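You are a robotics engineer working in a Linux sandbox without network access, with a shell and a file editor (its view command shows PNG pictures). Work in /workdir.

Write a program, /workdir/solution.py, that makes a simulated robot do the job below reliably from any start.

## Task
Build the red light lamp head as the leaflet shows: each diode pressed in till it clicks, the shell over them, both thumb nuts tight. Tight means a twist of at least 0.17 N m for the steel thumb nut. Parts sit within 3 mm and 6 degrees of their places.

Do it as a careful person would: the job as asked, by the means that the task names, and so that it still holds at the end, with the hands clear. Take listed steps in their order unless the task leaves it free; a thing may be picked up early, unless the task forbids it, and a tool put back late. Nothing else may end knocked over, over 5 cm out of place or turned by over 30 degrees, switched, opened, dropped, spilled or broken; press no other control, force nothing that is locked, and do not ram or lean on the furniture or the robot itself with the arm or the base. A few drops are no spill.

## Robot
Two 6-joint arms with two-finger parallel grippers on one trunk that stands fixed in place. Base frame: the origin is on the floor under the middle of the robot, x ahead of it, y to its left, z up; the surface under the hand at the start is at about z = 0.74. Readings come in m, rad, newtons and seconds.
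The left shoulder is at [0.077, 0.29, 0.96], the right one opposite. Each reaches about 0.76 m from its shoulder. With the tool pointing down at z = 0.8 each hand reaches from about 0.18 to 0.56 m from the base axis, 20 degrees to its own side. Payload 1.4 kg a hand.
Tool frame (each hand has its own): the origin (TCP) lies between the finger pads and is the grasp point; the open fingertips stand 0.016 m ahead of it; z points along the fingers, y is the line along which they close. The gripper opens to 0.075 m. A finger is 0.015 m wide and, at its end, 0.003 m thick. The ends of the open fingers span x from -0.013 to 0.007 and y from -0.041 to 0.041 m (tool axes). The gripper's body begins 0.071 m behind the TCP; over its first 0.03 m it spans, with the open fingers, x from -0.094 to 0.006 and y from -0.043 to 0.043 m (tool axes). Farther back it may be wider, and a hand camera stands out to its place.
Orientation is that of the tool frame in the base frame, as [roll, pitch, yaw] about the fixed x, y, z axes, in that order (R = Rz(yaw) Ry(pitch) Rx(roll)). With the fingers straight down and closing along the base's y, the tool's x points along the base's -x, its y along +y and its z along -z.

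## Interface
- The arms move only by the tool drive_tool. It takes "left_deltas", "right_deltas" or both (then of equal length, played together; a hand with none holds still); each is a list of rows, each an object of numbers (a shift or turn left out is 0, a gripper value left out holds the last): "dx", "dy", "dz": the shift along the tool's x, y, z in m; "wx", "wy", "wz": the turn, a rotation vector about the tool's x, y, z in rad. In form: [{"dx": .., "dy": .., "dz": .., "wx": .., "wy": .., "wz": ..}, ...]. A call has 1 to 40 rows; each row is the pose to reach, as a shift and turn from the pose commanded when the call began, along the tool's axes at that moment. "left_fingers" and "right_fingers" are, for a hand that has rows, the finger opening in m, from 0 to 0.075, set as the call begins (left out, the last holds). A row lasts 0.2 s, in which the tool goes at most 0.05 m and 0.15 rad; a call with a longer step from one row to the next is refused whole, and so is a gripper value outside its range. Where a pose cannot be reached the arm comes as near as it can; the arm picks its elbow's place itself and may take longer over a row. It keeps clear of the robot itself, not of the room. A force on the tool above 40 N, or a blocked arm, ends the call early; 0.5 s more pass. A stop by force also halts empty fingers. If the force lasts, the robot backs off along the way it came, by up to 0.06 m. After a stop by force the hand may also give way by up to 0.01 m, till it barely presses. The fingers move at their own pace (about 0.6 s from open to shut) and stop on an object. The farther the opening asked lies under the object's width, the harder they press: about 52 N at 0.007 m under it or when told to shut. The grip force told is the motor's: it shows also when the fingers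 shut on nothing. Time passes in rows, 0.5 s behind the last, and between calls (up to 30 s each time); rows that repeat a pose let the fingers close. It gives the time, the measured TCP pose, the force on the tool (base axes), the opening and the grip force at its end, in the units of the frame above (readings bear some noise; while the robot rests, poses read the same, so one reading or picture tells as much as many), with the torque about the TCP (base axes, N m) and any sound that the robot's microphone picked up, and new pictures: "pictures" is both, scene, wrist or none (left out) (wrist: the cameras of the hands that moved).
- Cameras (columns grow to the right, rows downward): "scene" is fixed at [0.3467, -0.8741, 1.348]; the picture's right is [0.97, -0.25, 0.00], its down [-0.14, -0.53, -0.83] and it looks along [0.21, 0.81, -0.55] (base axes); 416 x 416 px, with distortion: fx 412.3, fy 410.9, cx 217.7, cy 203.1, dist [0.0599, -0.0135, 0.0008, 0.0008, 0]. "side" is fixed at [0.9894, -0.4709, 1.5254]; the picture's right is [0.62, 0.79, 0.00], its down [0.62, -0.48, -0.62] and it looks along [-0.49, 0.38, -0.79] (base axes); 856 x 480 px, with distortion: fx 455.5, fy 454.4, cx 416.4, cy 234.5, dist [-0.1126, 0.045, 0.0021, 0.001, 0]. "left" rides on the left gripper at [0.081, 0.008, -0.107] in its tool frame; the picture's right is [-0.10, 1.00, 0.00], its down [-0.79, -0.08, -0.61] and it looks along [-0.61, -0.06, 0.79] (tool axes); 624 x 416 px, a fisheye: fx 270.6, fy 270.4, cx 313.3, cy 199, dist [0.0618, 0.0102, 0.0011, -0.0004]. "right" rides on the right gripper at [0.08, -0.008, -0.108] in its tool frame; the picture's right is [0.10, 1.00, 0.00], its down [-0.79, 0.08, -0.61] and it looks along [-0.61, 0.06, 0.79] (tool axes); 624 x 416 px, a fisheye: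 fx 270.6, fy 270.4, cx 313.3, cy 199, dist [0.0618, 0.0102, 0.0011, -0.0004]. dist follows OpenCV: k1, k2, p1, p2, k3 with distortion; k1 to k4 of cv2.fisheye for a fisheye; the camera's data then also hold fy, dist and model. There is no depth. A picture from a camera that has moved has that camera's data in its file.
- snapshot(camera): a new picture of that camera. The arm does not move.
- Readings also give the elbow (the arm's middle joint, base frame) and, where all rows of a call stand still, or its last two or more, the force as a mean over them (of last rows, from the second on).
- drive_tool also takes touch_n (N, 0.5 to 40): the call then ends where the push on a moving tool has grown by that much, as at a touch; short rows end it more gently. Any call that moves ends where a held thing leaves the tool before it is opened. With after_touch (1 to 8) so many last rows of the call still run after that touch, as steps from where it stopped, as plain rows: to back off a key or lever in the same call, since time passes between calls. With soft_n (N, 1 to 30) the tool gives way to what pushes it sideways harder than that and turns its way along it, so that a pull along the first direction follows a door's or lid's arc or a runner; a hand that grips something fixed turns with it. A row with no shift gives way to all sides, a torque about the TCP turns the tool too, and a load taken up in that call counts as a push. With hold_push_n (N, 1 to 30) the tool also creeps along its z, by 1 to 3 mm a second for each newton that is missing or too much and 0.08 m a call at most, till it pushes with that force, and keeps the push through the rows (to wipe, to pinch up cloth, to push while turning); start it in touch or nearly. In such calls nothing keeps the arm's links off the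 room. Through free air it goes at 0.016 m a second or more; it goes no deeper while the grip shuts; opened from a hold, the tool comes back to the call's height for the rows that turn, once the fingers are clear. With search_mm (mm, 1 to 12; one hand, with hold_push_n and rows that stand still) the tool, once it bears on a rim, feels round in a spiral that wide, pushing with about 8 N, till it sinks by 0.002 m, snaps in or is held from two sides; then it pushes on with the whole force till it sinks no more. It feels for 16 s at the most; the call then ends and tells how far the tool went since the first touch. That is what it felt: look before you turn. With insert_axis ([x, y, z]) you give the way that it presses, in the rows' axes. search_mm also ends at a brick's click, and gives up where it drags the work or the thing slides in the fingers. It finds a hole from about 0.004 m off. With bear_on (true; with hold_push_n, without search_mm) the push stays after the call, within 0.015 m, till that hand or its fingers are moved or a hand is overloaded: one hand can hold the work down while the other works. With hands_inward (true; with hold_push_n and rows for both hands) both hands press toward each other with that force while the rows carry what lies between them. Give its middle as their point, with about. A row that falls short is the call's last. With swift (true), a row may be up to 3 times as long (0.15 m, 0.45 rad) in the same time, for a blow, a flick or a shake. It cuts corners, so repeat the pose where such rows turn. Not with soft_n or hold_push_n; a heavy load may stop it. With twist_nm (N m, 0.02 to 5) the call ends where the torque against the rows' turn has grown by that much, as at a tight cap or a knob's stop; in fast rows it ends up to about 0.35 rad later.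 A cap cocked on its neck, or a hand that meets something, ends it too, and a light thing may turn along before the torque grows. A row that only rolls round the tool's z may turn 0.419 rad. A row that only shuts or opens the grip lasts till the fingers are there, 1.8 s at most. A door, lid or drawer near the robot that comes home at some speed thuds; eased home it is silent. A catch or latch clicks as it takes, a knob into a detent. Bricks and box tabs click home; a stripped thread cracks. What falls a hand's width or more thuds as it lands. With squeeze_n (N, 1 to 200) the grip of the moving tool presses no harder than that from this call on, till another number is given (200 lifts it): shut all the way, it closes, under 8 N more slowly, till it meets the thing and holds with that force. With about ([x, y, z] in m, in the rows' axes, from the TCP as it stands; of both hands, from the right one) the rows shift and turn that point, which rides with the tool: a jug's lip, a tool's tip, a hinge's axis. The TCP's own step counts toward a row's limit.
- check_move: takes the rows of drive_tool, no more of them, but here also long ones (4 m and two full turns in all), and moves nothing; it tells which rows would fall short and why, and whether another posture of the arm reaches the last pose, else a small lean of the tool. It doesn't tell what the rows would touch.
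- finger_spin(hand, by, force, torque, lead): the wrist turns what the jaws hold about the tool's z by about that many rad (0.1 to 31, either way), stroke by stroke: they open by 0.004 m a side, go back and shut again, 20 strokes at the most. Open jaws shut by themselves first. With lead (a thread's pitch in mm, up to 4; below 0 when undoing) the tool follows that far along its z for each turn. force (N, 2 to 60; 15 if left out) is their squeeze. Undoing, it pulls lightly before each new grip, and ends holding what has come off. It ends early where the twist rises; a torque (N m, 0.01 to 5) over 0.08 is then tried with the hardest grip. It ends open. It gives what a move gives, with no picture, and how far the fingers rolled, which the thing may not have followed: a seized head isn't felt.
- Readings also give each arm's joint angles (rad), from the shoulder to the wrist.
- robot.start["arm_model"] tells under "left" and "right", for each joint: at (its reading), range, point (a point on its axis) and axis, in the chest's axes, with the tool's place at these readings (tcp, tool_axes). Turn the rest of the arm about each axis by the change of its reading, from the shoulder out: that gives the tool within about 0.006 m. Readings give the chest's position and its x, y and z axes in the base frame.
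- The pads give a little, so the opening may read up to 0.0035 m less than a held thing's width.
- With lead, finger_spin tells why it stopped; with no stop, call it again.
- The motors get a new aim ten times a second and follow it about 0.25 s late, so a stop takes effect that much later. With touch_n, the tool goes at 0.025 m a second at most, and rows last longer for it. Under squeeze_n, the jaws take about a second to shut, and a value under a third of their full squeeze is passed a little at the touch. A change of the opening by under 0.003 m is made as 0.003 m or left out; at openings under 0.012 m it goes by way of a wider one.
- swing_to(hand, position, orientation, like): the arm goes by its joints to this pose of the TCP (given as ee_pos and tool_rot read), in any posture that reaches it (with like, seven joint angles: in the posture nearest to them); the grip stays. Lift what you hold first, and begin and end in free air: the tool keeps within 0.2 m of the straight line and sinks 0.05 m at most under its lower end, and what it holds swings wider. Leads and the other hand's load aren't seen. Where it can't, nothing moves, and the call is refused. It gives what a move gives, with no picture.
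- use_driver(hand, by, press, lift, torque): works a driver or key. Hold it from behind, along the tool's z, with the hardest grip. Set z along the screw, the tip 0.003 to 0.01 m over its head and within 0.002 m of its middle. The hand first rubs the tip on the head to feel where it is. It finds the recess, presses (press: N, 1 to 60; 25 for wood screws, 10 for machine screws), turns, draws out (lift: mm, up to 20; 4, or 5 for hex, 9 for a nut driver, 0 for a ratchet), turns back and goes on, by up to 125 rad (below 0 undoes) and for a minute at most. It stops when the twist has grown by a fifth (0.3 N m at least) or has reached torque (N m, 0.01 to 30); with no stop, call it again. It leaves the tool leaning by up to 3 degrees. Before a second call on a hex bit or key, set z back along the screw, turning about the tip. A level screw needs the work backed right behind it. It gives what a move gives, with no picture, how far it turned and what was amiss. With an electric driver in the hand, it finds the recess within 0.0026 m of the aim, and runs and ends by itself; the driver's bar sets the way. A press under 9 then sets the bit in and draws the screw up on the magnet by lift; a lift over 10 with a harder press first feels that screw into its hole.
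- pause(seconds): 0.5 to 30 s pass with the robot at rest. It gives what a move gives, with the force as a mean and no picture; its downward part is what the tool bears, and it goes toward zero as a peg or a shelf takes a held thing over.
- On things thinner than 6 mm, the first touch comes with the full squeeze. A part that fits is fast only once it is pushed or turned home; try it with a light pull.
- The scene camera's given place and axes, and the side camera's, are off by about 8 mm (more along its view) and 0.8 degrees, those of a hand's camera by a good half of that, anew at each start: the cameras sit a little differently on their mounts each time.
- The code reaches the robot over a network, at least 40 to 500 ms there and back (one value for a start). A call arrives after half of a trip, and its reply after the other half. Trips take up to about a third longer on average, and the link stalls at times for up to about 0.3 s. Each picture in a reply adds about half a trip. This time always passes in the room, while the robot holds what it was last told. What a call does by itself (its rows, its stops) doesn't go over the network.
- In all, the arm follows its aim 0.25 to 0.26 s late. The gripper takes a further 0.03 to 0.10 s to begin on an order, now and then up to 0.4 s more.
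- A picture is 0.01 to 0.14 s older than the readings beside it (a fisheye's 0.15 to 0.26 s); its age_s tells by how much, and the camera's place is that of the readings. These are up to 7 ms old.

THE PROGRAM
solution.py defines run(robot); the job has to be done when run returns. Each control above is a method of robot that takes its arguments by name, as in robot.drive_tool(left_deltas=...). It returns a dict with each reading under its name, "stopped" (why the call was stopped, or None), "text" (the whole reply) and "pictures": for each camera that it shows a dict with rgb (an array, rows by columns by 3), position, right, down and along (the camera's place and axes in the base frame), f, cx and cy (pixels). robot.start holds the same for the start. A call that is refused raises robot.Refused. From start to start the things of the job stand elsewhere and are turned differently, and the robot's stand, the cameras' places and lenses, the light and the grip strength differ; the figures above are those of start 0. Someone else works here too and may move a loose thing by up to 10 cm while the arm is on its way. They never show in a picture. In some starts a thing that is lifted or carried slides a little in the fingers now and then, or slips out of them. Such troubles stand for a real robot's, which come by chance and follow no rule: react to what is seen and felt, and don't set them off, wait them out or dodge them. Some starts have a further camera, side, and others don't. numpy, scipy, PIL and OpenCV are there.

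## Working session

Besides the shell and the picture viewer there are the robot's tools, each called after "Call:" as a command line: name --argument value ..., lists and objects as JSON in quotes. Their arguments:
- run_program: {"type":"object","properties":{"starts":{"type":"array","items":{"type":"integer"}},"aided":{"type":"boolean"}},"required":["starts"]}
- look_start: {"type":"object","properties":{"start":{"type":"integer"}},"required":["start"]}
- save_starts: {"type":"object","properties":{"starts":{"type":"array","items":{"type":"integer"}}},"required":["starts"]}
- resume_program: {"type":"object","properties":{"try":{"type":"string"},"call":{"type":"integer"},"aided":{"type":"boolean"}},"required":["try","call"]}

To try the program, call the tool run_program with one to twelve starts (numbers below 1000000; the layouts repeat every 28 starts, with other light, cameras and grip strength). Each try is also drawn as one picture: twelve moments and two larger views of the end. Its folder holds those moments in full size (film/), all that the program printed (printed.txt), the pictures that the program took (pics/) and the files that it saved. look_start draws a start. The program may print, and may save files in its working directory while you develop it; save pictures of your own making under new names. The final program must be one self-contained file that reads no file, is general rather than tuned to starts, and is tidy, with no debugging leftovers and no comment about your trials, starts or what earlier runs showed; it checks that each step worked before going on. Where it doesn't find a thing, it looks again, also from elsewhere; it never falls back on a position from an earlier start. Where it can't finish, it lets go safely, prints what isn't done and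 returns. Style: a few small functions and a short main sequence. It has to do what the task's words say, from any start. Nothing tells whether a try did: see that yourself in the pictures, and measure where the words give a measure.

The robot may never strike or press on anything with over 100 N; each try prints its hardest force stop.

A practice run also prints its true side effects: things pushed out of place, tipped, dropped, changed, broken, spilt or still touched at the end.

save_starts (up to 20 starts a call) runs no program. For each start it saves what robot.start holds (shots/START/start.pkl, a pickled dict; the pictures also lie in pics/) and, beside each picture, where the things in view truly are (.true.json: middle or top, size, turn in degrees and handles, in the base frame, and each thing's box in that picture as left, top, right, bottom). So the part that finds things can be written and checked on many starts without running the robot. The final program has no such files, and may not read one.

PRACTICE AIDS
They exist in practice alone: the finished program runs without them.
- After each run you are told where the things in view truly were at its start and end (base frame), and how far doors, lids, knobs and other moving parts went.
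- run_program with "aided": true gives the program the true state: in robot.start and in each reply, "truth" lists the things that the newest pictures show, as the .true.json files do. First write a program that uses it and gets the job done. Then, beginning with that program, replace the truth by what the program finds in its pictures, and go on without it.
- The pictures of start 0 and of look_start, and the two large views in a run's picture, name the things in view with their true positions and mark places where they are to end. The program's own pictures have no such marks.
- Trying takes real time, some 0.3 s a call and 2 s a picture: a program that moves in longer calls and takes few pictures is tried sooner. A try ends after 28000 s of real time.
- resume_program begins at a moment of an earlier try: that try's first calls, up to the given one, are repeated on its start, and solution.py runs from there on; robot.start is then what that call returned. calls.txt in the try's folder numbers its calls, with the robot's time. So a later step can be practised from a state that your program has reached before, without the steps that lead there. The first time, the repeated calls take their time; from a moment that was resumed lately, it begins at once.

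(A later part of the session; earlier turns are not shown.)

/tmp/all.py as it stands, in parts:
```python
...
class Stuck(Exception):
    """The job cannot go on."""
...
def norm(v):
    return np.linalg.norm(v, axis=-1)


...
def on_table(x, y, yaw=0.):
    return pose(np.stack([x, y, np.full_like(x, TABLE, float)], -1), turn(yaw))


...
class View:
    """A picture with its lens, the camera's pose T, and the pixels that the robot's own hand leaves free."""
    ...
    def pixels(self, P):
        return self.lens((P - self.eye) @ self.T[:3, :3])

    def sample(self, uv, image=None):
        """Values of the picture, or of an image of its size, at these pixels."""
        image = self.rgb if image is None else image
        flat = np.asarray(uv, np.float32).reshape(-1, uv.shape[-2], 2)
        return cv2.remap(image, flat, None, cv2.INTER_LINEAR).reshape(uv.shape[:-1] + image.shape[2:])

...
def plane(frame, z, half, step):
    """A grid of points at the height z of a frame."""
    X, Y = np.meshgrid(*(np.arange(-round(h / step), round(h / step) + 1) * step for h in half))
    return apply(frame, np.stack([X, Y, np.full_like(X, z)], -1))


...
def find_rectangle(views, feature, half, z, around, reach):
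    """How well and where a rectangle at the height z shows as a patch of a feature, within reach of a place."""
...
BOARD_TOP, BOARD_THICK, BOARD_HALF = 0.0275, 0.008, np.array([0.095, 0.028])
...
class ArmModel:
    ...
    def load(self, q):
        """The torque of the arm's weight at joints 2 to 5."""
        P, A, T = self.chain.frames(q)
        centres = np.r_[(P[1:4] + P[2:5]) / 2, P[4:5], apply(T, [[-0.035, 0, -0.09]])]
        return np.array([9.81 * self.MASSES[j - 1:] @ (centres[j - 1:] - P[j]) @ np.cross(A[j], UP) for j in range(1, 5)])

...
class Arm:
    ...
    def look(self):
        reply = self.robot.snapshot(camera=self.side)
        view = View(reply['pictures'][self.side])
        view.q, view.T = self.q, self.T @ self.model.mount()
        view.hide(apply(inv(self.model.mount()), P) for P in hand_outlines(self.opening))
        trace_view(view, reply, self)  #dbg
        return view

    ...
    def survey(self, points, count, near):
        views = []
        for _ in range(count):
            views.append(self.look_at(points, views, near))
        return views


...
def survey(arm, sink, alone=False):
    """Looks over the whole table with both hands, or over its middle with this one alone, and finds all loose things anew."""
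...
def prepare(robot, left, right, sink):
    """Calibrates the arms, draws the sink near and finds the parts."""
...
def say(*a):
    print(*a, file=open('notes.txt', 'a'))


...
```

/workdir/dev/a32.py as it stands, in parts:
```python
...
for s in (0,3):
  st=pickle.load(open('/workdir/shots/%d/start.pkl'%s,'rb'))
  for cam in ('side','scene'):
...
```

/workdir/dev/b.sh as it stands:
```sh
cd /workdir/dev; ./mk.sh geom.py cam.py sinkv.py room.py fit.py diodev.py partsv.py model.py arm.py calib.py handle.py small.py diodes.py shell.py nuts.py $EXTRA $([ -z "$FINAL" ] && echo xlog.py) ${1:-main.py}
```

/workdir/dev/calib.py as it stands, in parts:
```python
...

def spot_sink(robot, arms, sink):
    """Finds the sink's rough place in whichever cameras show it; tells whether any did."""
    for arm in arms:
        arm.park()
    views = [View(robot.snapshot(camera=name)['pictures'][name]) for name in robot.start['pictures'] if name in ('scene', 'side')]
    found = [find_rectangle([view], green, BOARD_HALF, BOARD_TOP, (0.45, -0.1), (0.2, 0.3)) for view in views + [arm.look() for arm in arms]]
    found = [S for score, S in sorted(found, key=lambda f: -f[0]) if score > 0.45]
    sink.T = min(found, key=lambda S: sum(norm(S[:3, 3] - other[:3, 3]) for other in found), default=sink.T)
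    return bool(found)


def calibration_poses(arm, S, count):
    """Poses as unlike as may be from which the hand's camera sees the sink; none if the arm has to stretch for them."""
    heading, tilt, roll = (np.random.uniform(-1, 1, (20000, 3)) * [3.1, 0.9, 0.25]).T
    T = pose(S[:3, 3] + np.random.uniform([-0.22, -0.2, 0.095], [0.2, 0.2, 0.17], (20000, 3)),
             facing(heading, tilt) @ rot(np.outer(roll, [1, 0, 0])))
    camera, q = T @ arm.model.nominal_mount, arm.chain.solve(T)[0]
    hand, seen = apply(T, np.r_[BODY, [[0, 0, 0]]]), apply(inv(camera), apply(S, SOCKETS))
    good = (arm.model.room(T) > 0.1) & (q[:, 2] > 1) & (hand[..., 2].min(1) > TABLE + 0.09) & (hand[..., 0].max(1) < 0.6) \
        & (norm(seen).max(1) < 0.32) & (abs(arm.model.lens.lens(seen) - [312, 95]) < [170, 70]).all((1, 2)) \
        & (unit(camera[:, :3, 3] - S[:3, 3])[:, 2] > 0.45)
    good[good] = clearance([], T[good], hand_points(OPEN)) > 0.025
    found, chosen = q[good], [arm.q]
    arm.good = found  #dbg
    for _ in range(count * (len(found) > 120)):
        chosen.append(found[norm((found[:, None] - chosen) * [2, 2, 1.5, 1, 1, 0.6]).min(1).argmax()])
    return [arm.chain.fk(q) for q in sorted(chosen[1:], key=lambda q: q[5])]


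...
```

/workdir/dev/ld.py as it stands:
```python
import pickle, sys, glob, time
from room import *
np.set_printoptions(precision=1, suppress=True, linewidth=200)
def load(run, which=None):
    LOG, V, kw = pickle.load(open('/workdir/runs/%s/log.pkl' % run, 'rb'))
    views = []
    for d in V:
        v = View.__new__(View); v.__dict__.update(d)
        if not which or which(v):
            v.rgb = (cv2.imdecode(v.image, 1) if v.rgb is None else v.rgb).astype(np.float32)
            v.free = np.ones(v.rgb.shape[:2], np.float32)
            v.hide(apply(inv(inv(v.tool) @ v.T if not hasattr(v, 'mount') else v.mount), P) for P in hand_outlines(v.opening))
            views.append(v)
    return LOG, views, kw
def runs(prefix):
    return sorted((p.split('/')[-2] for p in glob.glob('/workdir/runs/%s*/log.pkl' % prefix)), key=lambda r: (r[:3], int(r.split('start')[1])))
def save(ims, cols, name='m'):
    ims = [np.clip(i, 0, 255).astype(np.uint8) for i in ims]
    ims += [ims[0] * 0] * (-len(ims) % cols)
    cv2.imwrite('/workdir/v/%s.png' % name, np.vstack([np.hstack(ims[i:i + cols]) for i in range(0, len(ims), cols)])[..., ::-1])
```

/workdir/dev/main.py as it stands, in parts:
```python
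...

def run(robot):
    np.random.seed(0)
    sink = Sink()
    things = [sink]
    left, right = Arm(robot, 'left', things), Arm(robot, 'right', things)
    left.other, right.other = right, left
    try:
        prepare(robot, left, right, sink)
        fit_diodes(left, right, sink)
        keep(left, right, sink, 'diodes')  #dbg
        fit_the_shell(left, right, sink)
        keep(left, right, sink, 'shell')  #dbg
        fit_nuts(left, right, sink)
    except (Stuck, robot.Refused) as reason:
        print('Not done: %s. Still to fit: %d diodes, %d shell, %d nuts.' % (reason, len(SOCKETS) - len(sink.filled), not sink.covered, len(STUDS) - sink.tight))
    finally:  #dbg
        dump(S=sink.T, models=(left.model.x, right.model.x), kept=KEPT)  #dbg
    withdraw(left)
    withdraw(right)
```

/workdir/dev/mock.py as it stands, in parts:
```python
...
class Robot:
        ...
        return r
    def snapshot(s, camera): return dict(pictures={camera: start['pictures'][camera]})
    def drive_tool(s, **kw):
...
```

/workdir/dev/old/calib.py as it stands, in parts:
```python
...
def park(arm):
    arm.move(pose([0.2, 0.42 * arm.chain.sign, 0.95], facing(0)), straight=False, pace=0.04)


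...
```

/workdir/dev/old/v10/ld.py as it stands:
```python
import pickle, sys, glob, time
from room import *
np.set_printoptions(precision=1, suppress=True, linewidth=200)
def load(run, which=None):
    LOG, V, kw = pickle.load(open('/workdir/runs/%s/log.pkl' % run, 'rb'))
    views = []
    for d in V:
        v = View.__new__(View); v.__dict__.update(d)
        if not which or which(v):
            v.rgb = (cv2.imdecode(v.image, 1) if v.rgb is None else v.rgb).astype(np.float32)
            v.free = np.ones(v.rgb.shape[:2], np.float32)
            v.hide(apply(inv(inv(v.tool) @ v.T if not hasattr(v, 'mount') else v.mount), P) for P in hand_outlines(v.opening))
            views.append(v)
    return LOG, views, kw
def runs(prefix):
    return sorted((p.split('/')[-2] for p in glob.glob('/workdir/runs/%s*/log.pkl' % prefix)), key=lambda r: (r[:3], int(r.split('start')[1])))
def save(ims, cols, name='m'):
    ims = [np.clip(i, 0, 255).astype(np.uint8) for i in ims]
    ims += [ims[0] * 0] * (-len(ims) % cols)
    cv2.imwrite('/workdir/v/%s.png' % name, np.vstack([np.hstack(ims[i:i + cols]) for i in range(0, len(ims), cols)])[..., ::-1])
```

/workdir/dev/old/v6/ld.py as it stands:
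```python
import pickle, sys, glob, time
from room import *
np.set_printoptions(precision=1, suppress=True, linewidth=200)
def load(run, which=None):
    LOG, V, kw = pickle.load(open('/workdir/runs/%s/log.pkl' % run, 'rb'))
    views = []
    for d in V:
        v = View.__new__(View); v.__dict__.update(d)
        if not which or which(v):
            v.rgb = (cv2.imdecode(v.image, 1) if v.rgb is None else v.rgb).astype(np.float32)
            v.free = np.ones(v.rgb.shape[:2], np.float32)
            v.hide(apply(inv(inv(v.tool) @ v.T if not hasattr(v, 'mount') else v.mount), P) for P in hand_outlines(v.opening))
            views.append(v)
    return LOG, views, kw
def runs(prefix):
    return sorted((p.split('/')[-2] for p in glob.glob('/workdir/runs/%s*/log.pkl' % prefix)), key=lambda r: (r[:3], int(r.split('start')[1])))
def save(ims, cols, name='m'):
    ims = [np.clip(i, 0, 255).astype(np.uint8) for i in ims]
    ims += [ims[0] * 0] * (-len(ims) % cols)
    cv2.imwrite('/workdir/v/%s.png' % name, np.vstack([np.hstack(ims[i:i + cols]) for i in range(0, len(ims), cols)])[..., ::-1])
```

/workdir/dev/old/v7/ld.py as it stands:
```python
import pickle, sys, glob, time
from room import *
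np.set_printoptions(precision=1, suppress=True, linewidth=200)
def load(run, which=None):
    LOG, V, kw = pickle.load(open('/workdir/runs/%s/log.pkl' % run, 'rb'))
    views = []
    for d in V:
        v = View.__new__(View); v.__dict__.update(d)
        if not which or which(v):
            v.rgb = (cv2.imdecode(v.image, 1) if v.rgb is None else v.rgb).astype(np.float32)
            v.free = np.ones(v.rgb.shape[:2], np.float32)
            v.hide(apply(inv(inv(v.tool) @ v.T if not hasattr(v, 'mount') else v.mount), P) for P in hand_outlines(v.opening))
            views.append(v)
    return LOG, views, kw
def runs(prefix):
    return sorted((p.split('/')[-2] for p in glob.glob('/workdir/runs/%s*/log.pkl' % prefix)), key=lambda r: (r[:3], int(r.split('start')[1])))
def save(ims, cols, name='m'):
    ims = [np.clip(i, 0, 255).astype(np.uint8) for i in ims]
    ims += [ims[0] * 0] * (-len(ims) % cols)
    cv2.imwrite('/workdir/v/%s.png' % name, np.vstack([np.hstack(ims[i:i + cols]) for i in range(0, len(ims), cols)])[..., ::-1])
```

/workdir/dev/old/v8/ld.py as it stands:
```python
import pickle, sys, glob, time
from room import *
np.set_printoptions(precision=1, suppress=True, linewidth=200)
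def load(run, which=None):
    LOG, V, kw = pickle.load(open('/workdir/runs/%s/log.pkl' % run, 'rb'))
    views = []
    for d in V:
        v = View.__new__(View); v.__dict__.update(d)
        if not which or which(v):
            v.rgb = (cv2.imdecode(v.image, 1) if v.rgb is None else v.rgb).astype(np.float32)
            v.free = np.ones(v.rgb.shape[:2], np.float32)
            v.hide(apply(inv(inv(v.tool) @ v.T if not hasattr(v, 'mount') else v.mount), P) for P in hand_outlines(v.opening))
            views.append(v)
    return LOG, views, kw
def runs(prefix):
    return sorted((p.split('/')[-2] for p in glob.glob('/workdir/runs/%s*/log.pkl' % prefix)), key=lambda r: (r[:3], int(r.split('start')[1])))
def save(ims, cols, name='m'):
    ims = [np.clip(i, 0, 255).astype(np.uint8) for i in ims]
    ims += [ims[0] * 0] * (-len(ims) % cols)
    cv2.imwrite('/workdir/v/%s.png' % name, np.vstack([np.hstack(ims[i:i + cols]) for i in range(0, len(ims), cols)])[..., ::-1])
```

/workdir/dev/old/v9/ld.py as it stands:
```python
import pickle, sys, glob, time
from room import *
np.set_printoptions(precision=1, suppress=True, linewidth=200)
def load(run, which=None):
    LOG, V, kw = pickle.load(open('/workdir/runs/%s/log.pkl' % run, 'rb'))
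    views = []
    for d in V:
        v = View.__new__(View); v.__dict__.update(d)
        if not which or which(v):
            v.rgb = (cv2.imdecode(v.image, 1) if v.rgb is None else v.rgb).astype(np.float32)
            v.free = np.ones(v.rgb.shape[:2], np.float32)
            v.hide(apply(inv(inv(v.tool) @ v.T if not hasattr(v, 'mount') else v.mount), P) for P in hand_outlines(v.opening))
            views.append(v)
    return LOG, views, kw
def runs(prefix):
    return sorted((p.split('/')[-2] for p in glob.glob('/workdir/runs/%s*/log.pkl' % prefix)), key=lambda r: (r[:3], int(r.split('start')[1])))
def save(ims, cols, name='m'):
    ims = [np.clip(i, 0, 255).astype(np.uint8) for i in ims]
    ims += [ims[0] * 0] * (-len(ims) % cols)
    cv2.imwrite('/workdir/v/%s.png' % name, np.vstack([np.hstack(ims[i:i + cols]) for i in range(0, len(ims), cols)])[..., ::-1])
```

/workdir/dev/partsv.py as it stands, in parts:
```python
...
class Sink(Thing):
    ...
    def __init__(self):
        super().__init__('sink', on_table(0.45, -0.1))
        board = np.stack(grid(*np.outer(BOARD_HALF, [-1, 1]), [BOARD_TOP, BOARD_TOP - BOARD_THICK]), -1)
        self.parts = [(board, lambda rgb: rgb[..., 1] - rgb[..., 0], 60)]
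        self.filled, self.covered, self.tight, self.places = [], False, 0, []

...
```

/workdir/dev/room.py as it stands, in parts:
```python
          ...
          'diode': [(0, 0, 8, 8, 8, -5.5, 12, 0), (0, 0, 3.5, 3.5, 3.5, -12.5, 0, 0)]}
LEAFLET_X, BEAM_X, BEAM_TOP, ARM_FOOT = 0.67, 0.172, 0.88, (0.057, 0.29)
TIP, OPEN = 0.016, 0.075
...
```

View /workdir/runs/040_start105/film.png

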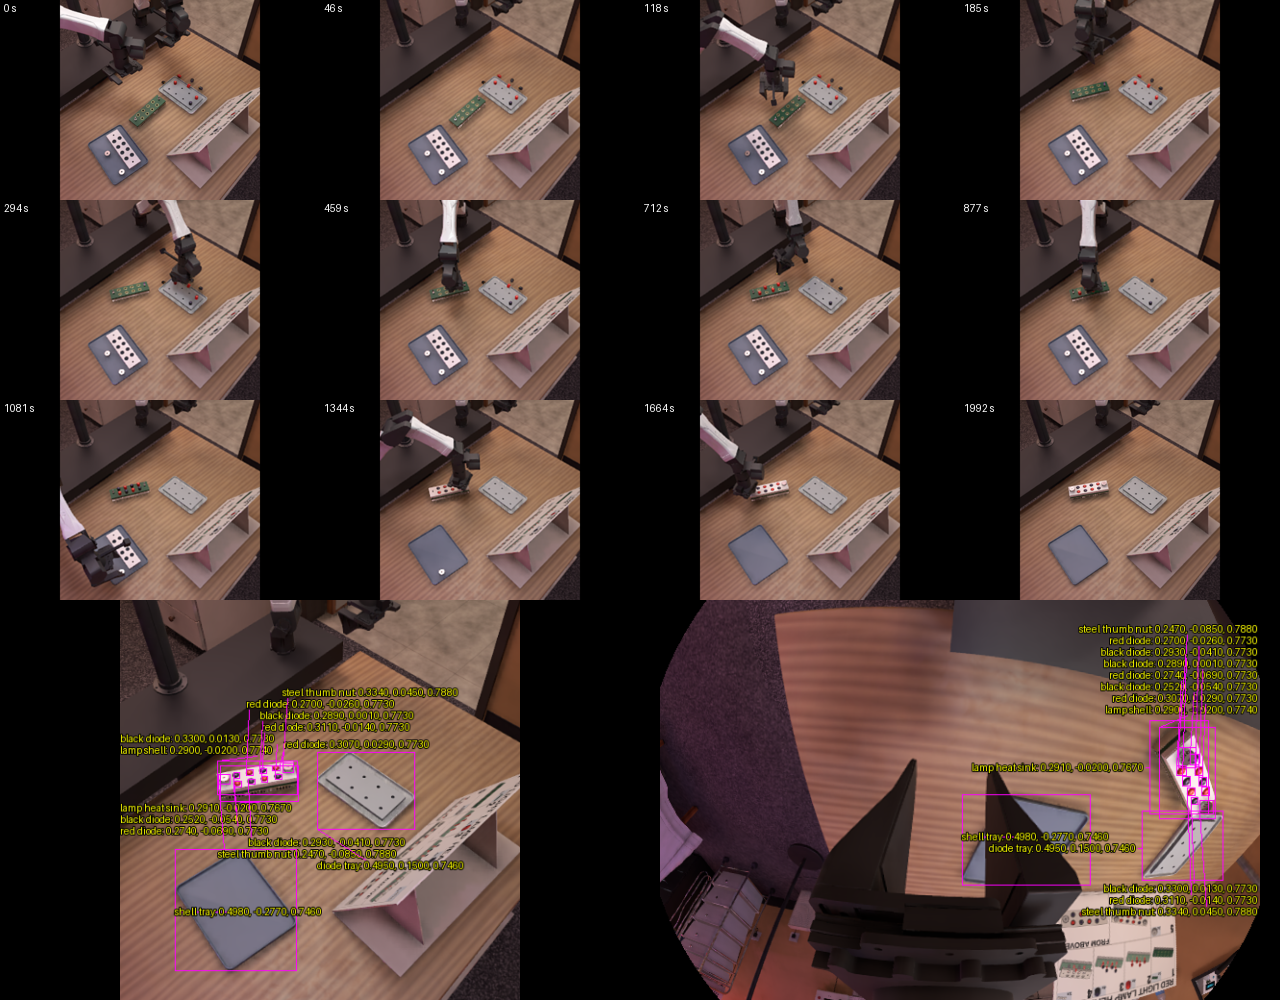

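```bash
cd /workdir && ls shots | tr '\n' ' '; ls shots/0 shots/0/pics; ls v | head -50 | tr '\n' ' '; grep -il leaflet dev/a*.py; python3 - <<'E'
import json,glob
for s in range(28):
    for f in sorted(glob.glob('/workdir/shots/%d/pics/*.true.json'%s)):
        d=json.load(open(f)); d=d if isinstance(d,list) else d.get('things',d)
        for t in d:
            if 'leaflet' in t['name']: print(s,f[-22:],{k:v for k,v in t.items() if k!='name'})
E
```

```text
0 1 10 11 12 13 14 15 16 17 18 19 2 20 21 22 23 24 25 26 27 3 4 5 6 7 8 9 shots/0:
pics
start.pkl

shots/0/pics:
000_left.json
000_left.png
000_left.true.json
000_right.json
000_right.png
000_right.true.json
000_scene.json
000_scene.png
000_scene.true.json
000_side.json
000_side.png
000_side.true.json
a.png b.png leaf.png m.png n.png r.png scenes0.png scenes1.png 12 ics/000_left.true.json {'centre': [0.745, -0.096, 0.873], 'size': [0.42, 0.193, 0.265], 'yaw': -84.0, 'tilt': 0, 'foot_top_z': [0.74, 1.005], 'box': [141, 249, 348, 421]}
12 cs/000_right.true.json {'centre': [0.745, -0.096, 0.873], 'size': [0.42, 0.193, 0.265], 'yaw': -84.0, 'tilt': 0, 'foot_top_z': [0.74, 1.005], 'box': [199, 257, 470, 423]}
12 cs/000_scene.true.json {'centre': [0.745, -0.096, 0.873], 'size': [0.42, 0.193, 0.265], 'yaw': -84.0, 'tilt': 0, 'foot_top_z': [0.74, 1.005], 'box': [285, 35, 438, 278]}
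12 ics/000_side.true.json {'centre': [0.745, -0.096, 0.873], 'size': [0.42, 0.193, 0.265], 'yaw': -84.0, 'tilt': 0, 'foot_top_z': [0.74, 1.005], 'box': [125, 361, 663, 490]}
25 ics/000_left.true.json {'centre': [0.751, -0.149, 0.873], 'size': [0.42, 0.193, 0.265], 'yaw': -95.0, 'tilt': 0, 'foot_top_z': [0.74, 1.005], 'box': [95, 259, 306, 418]}
25 cs/000_right.true.json {'centre': [0.751, -0.149, 0.873], 'size': [0.42, 0.193, 0.265], 'yaw': -95.0, 'tilt': 0, 'foot_top_z': [0.74, 1.005], 'box': [170, 249, 451, 430]}
25 cs/000_scene.true.json {'centre': [0.751, -0.149, 0.873], 'size': [0.42, 0.193, 0.265], 'yaw': -95.0, 'tilt': 0, 'foot_top_z': [0.74, 1.005], 'box': [204, 167, 440, 425]}
25 ics/000_side.true.json {'centre': [0.751, -0.149, 0.873], 'size': [0.42, 0.193, 0.265], 'yaw': -95.0, 'tilt': 0, 'foot_top_z': [0.74, 1.005], 'box': [435, 53, 649, 273]}
```

```bash
cd /workdir/dev && cat > a52.py <<'E'
from ld import *
ims=[]
for s in range(28):
    st=pickle.load(open('/workdir/shots/%d/start.pkl'%s,'rb'))
    best=None
    for side in ('left','right'):
        v=View(st['pictures'][side])
        Y,Z=np.meshgrid(np.linspace(0.16,-0.40,400),np.linspace(0.92,0.73,136))
        P=np.stack([0.672+0.36*(Z-.74),Y,Z],-1)
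        im=v.sample(v.pixels(P))
        if side=='right': best=im
    cv2.putText(best,str(s),(2,14),0,.5,(255,255,0),1)
    ims.append(best)
save(ims,4)
E
python3 a52.py
```

```text
(no output)
```

View /workdir/v/m.png

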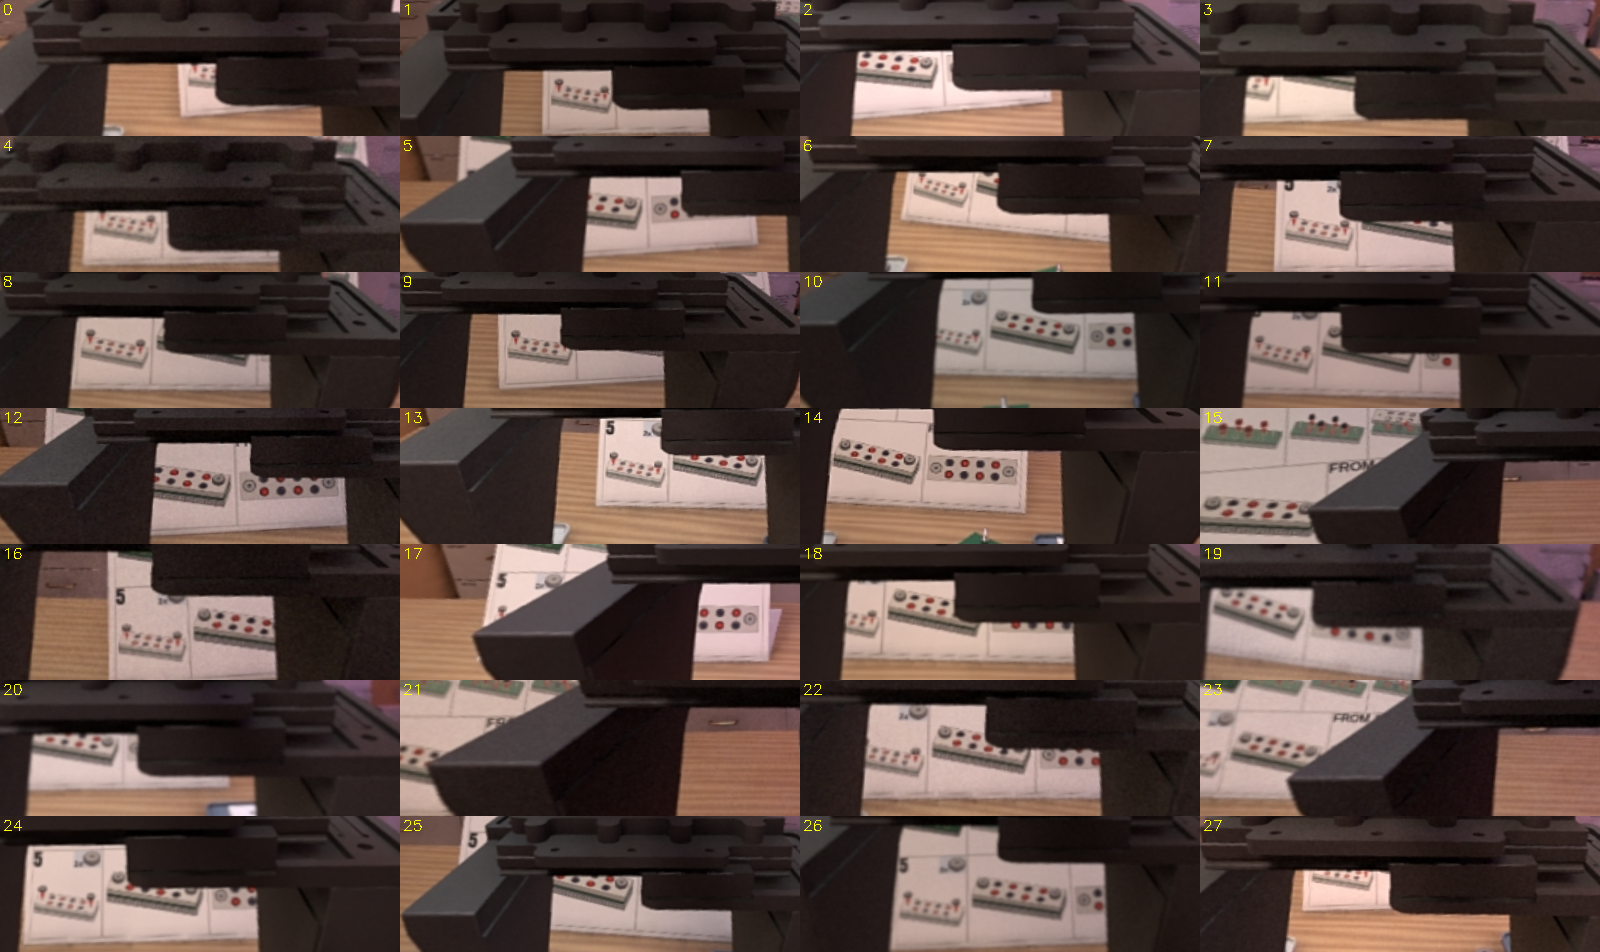

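View /workdir/v/leaf.png

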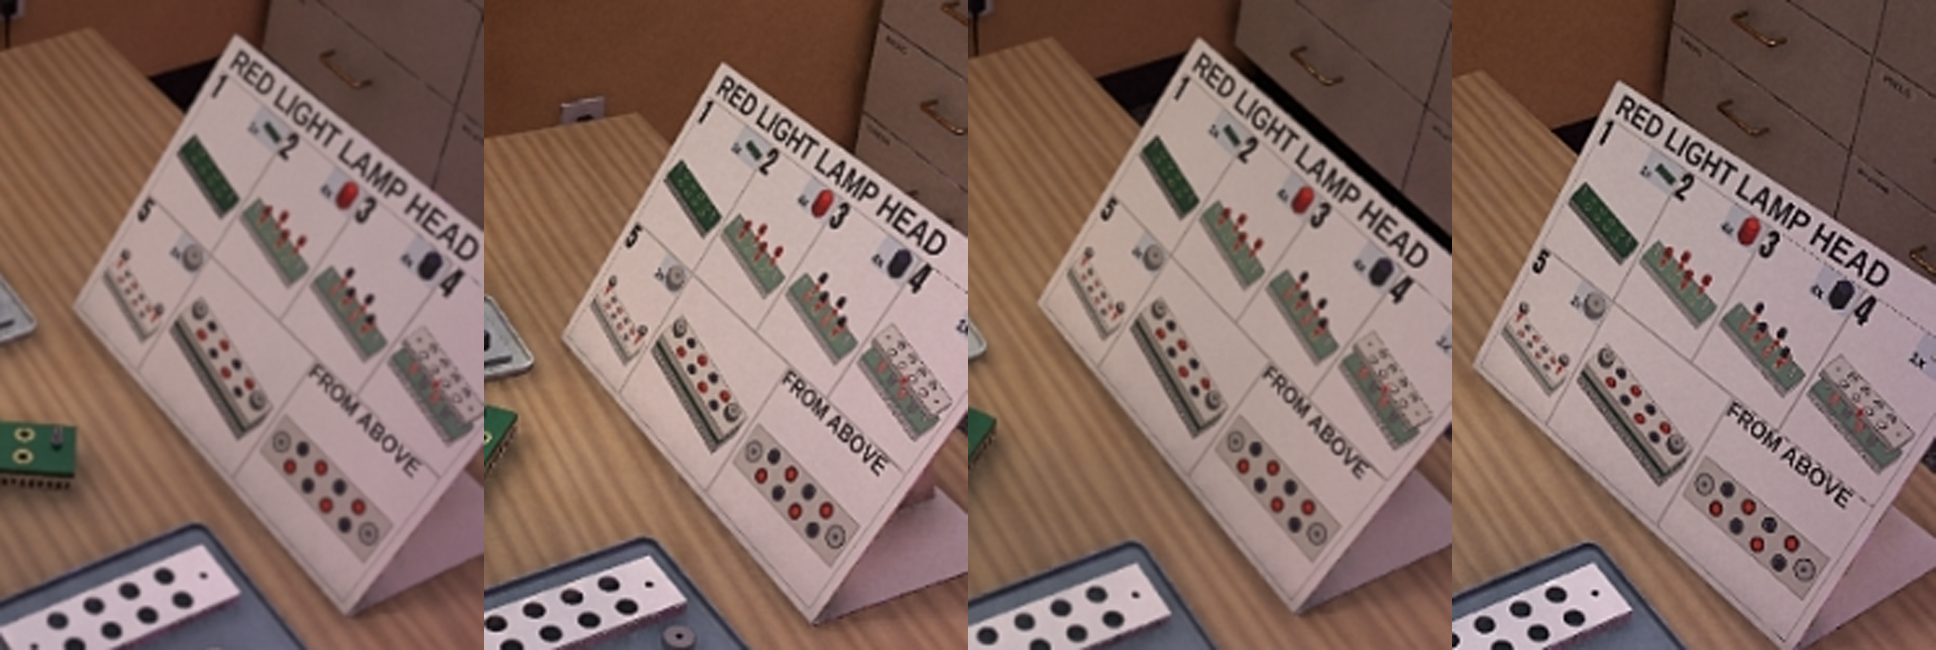

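```bash
cd /workdir/dev && python3 - <<'E'
s=open('calib.py').read()
a=s.index('def spot_sink'); b=s.index('def calibration_poses')
s=s[:a]+'''def sinks_in(views):
    """The sink's rough pose by each of the views that show it, the plainest first."""
    found = [find_rectangle([view], green, BOARD_HALF, BOARD_TOP, TABLE_MIDDLE, (0.2, 0.3)) for view in views]
    return [S for score, S in sorted(found, key=lambda f: -f[0]) if score > 0.45]


def spot_sink(robot, arms, sink):
    """Finds the sink's rough place with all cameras, or else by looking over the table; tells whether it did."""
    for arm in arms:
        arm.park()
    views = [View(robot.snapshot(camera=name)['pictures'][name]) for name in robot.start['pictures'] if name in ('scene', 'side')]
    found = sinks_in(views + [arm.look() for arm in arms])
    for arm in arms:
        found = found or sinks_in(arm.survey(plane(on_table(*TABLE_MIDDLE), 0.05, (0.12, 0.2), 0.04), 3, 0.28))
    if found:
        sink.T = min(found, key=lambda S: sum(norm(S[:3, 3] - other[:3, 3]) for other in found))
    return bool(found)


'''+s[b:]
open('calib.py','w').write(s)
s=open('room.py').read()
s=s.replace("LEAFLET_X, BEAM_X, BEAM_TOP, ARM_FOOT = 0.67, 0.172, 0.88, (0.057, 0.29)","TABLE_MIDDLE, LEAFLET_X, BEAM_X, BEAM_TOP, ARM_FOOT = (0.45, -0.1), 0.67, 0.172, 0.88, (0.057, 0.29)")
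open('room.py','w').write(s)
s=open('partsv.py').read()
s=s.replace("on_table(0.45, -0.1))","on_table(*TABLE_MIDDLE))")
open('partsv.py','w').write(s)
s=open('main.py').read()
s=s.replace("except (Stuck, robot.Refused) as reason","except (Stuck, robot.Refused, np.linalg.LinAlgError, cv2.error) as reason")
open('main.py','w').write(s)
x=s.replace("        prepare(robot, left, right, sink)\n","        prepare(robot, left, right, sink)\n        raise Stuck('practice')\n").replace("def run(robot):","""REAL = sinks_in
BLIND = [1]


def sinks_in(views):
    found = REAL(views)
    say('sinks', [(S[:2, 3] * 1e3).round().tolist() for S in found])
    return [] if BLIND and BLIND.pop() else found


def run(robot):""")
open('x8.py','w').write(x)
E
./b.sh x8.py; cat ../runs/040_start100/notes.txt | sed -n '100,126p;216,226p' | cut -c1-200; sed -n '203,216p' ../runs/040_start105/notes.txt | cut -c1-200
```

```text
built 1997
DONE 2 real 1294
d5 t=893 v105 black [500.   48.  755.6] tilt 42 az 130 m 0.77 tries 0 
   plan left lean 0 at [ 0.  0. 18.] w 0.016 0.014 tilt 36 roll 18 cost 1.3 of 1.7
   take: seen shift [-0.1 -0.1  0.1] miss [ 0.3  0.4 -0.6  0.  -0.  -0.1] F [ 0.6 -0.4  0.1]
   stage at [300.  80.] heading -120 axis 0.0 cost 0.1
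   down: miss [ 0.1 -1.   0.  -0.2 -0.  -0.4] dz -0.0 F [ 0.3 -0.5  0.7]
d5 t=929 v108 black [298.9  80.3 752.9] tilt 0 az 0 m 0.93 tries -2 
   plan left lean 0 at [ 0.  0. 15.] w 0.016 0.014 tilt -0 roll 0 cost 0.8 of 0.8
   take: seen shift [0.4 0.2 0.1] miss [-0.2 -0.6  0.2  0.2  0.  -0. ] F [0.  0.7 0.5]
   hover miss [ 1.4 -0.1  1.2  0.1  0.1 -0.2]
   [t=959.6 d5] ['the left tool went since the first touch: [0.0, -0.0002, -0.0054]', 'heard: snap', 'stopped in row 7 (left hand): it sank and bears again, or is held from two sides']
   pressed [-0.5  0.4 -0.6] F [ 2.1 -1.8  6.5]
DONE 5 real 1404
tray 0.94 0.60 [496.8 102.7]
dish 0.89 0.78 [ 503.1 -317.7]
shell 0.68 [ 503.8 -290.8  752.3] [-0.4  0.7 57. ]
nut 0.76 collar 0.06 [ 597.1 -197.5  747. ]
nut 0.81 collar 0.04 [ 593.5 -361.8  751. ]
survey t=1034 [('b', 490, 188, 754, 0.61)]
   not found [489.5 187.7 754.4]
tray 0.93 0.67 [496.8 101.5]
dish 0.91 0.71 [ 503.5 -318. ]
shell 0.74 [ 504.4 -290.5  752.5] [-0.4  0.5 57. ]
nut 0.75 collar 0.08 [ 598.1 -197.5  747. ]
nut 0.90 collar 0.03 [ 593.7 -360.4  751. ]
survey t=1123 [('b', 476, 237, 748, 0.99)]
d6 t=1144 v139 black [475.7 238.4 748.7] tilt 90 az -10 m 1.00 tries 0 
bench [321.7 -59.9 740. ] 27.82670323146762 0.5826593234004767
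nut 0.45 collar 0.01 [ 593.3 -358.6  751. ]
tipped nut 0.018 0.00 [ 609.2 -284.4  754.6] [7.2 0.  6.9] 2
nut1 t=1770 v177 steel [ 593.3 -358.6  751. ] tilt 0 az 0 m 0.45 tries 0 
   plan right lean 30 at [ 3.   0.  13.5] w 0.0246 0.014 tilt 30 roll 0 cost 2.3 of 2.4
   not there
nut 0.84 collar 0.01 [ 592.9 -360.2  751. ]
nut1 t=1781 v180 steel [ 592.9 -360.2  751. ] tilt 0 az 0 m 0.84 tries 1 
   plan right lean 30 at [ 3.  0. 15.] w 0.0246 0.014 tilt 30 roll 0 cost 2.6 of 2.7
   take: seen shift [1.1 1.5 0.9] miss [ 0.4 -0.3  0.3 -0.1  0.2 -0.4] F [-1.1 -0.5  0.6]
   stage at [ 320. -200.] heading 105 axis 0.0 cost 0.2
tipped nut 0.025 0.00 [ 599.6 -364.7  754.6] [ 6.6 -2.8  6.9] 2
tipped nut 0.020 0.00 [ 617.1 -269.7  754.6] [ 7.1 -0.9  6.9] 2
tipped nut 0.024 0.00 [ 603.6 -340.7  754.6] [ 6.9 -1.9  6.9] 2
tipped nut 0.032 0.00 [ 512.1 -367.2  754.6] [-0.9 -7.1  6.9] 1
tipped nut 0.026 0.00 [ 607.6 -319.2  754.6] [ 6.9 -1.9  6.9] 2
   not found [ 582.1 -328.2  751. ]
tray 0.86 0.62 [501.9 147.4]
dish 0.88 0.79 [ 500.9 -281.1]
nut 0.97 collar 0.03 [ 582.7 -328.1  751. ]
tipped nut 0.042 0.00 [ 608.  -291.   756.3] [ 9.9 -1.3  0. ] 2
tipped nut 0.036 0.00 [ 604.  -312.5  756.3] [ 9.9 -1.3  0. ] 2
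survey t=1570 []
nut 0.93 collar 0.01 [ 583.1 -328.6  751. ]
tipped nut 0.028 0.00 [ 600.7 -368.1  754.6] [ 6.9 -1.9  6.9] 2
```

Call:
run_program --starts '[3,20,25]' --aided true

```text
start 3: the program ran to its end; ended at 324 s after 129 calls; force stops 0; side effects: none; picture: runs/041_start3/film.png
truly, at the start (base frame, m): lamp heat sink middle [0.465, -0.046, 0.767], turned -134.0 degrees; lamp shell middle [0.494, -0.232, 0.751], turned 6.0 degrees; red diode middle [0.462, 0.095, 0.755], turned -68.0 degrees; black diode middle [0.362, 0.208, 0.748], turned 178.0 degrees; black diode middle [0.307, 0.113, 0.748], turned -126.0 degrees; red diode middle [0.518, 0.127, 0.759], turned -90.0 degrees; red diode middle [0.396, 0.17, 0.756], turned 48.0 degrees; black diode middle [0.533, 0.23, 0.748], turned -72.0 degrees; black diode middle [0.564, 0.127, 0.759], turned -90.0 degrees; red diode middle [0.564, 0.173, 0.759], turned -90.0 degrees; steel thumb nut middle [0.415, -0.303, 0.751], turned 164.0 degrees; steel thumb nut middle [0.568, -0.282, 0.751], turned -164.0 degrees; diode tray middle [0.495, 0.15, 0.746], turned -90.0 degrees; shell tray middle [0.497, -0.26, 0.746], turned -84.0 degrees
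truly, at the end (base frame, m): lamp heat sink middle [0.327, -0.038, 0.767], turned -140.0 degrees; lamp shell middle [0.494, -0.232, 0.751], turned 6.0 degrees; red diode middle [0.462, 0.095, 0.755], turned -68.0 degrees; black diode middle [0.362, 0.208, 0.748], turned 178.0 degrees; black diode middle [0.307, 0.113, 0.748], turned -126.0 degrees; red diode middle [0.518, 0.127, 0.759], turned -90.0 degrees; red diode middle [0.396, 0.17, 0.756], turned 48.0 degrees; black diode middle [0.533, 0.23, 0.748], turned -72.0 degrees; black diode middle [0.564, 0.127, 0.759], turned -90.0 degrees; red diode middle [0.564, 0.173, 0.759], turned -90.0 degrees; steel thumb nut middle [0.415, -0.303, 0.751], turned 164.0 degrees; steel thumb nut middle [0.568, -0.282, 0.751], turned -164.0 degrees; shell tray middle [0.497, -0.26, 0.746], turned -84.0 degrees; diode tray middle [0.495, 0.15, 0.746], turned -90.0 degrees
Not done: practice. Still to fit: 8 diodes, 1 shell, 2 nuts.

start 20: the program ran to its end; ended at 293 s after 134 calls; force stops 0; side effects: none; picture: runs/041_start20/film.png
truly, at the start (base frame, m): lamp heat sink middle [0.507, 0.045, 0.767], turned 29.0 degrees; lamp shell middle [0.55, -0.192, 0.751], turned 0.0 degrees; red diode middle [0.637, 0.29, 0.748], turned -45.0 degrees; black diode middle [0.543, 0.296, 0.748], turned 30.0 degrees; black diode middle [0.522, 0.223, 0.759], turned -90.0 degrees; red diode middle [0.549, 0.147, 0.756], turned -173.0 degrees; red diode middle [0.343, 0.18, 0.748], turned 146.0 degrees; black diode middle [0.479, 0.255, 0.755], turned 144.0 degrees; black diode middle [0.614, 0.177, 0.759], turned -90.0 degrees; red diode middle [0.614, 0.223, 0.759], turned -90.0 degrees; steel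 thumb nut middle [0.459, -0.265, 0.751], turned 55.0 degrees; steel thumb nut middle [0.567, -0.101, 0.747], turned -41.0 degrees; diode tray middle [0.545, 0.2, 0.746], turned -90.0 degrees; shell tray middle [0.55, -0.22, 0.746], turned -90.0 degrees
truly, at the end (base frame, m): lamp heat sink middle [0.313, -0.045, 0.767], turned 40.0 degrees; lamp shell middle [0.55, -0.192, 0.751], turned 0.0 degrees; red diode middle [0.637, 0.29, 0.748], turned -45.0 degrees; black diode middle [0.543, 0.296, 0.748], turned 30.0 degrees; black diode middle [0.522, 0.223, 0.759], turned -90.0 degrees; red diode middle [0.549, 0.147, 0.756], turned -173.0 degrees; red diode middle [0.343, 0.18, 0.748], turned 146.0 degrees; black diode middle [0.479, 0.255, 0.755], turned 144.0 degrees; black diode middle [0.614, 0.177, 0.759], turned -90.0 degrees; red diode middle [0.614, 0.223, 0.759], turned -90.0 degrees; steel thumb nut middle [0.459, -0.265, 0.751], turned 55.0 degrees; steel thumb nut middle [0.567, -0.101, 0.747], turned -41.0 degrees; shell tray middle [0.55, -0.22, 0.746], turned -90.0 degrees
Not done: practice. Still to fit: 8 diodes, 1 shell, 2 nuts.

start 25: the program ran to its end; ended at 282 s after 130 calls; force stops 0; side effects: none; picture: runs/041_start25/film.png
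truly, at the start (base frame, m): lamp heat sink middle [0.492, -0.127, 0.767], turned 20.0 degrees; lamp shell middle [0.5, -0.342, 0.751], turned 0.0 degrees; red diode middle [0.426, 0.073, 0.759], turned -90.0 degrees; black diode middle [0.531, 0.14, 0.748], turned 134.0 degrees; black diode middle [0.398, 0.145, 0.748], turned -46.0 degrees; red diode middle [0.396, 0.093, 0.756], turned 109.0 degrees; red diode middle [0.395, 0.0, 0.755], turned 26.0 degrees; black diode middle [0.508, -0.003, 0.756], turned -141.0 degrees; black diode middle [0.564, 0.027, 0.759], turned -90.0 degrees; red diode middle [0.564, 0.073, 0.759], turned -90.0 degrees; steel thumb nut middle [0.486, -0.408, 0.751], turned -54.0 degrees; steel thumb nut middle [0.595, -0.251, 0.747], turned -57.0 degrees; diode tray middle [0.495, 0.05, 0.746], turned -90.0 degrees; shell tray middle [0.5, -0.37, 0.746], turned -90.0 degrees; leaflet middle [0.751, -0.149, 0.873], turned -95.0 degrees
truly, at the end (base frame, m): lamp heat sink middle [0.283, -0.018, 0.767], turned 81.0 degrees; lamp shell middle [0.5, -0.342, 0.751], turned 0.0 degrees; red diode middle [0.426, 0.073, 0.759], turned -90.0 degrees; black diode middle [0.531, 0.14, 0.748], turned 134.0 degrees; black diode middle [0.398, 0.145, 0.748], turned -46.0 degrees; red diode middle [0.396, 0.093, 0.756], turned 109.0 degrees; red diode middle [0.395, 0.0, 0.755], turned 23.0 degrees; black diode middle [0.508, -0.003, 0.756], turned -141.0 degrees; black diode middle [0.564, 0.027, 0.759], turned -90.0 degrees; red diode middle [0.564, 0.073, 0.759], turned -90.0 degrees; steel thumb nut middle [0.486, -0.408, 0.751], turned -54.0 degrees; steel thumb nut middle [0.595, -0.251, 0.747], turned -57.0 degrees; shell tray middle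 [0.5, -0.37, 0.746], turned -90.0 degrees
Not done: practice. Still to fit: 8 diodes, 1 shell, 2 nuts.
```

```bash
cd /workdir/dev && grep -h "^sinks" ../runs/041*/notes.txt; ./b.sh
```

```text
sinks [[474.0, 48.0], [506.0, 48.0], [514.0, 48.0], [458.0, 52.0]]
sinks [[502.0, 56.0], [486.0, 44.0], [470.0, 24.0]]
sinks [[502.0, -124.0], [494.0, -120.0], [470.0, -108.0]]
sinks [[482.0, -120.0], [470.0, -112.0], [486.0, -108.0]]
sinks [[466.0, -40.0], [442.0, -72.0], [442.0, -4.0]]
sinks [[462.0, -40.0], [466.0, -44.0], [466.0, -44.0]]
built 1986
```

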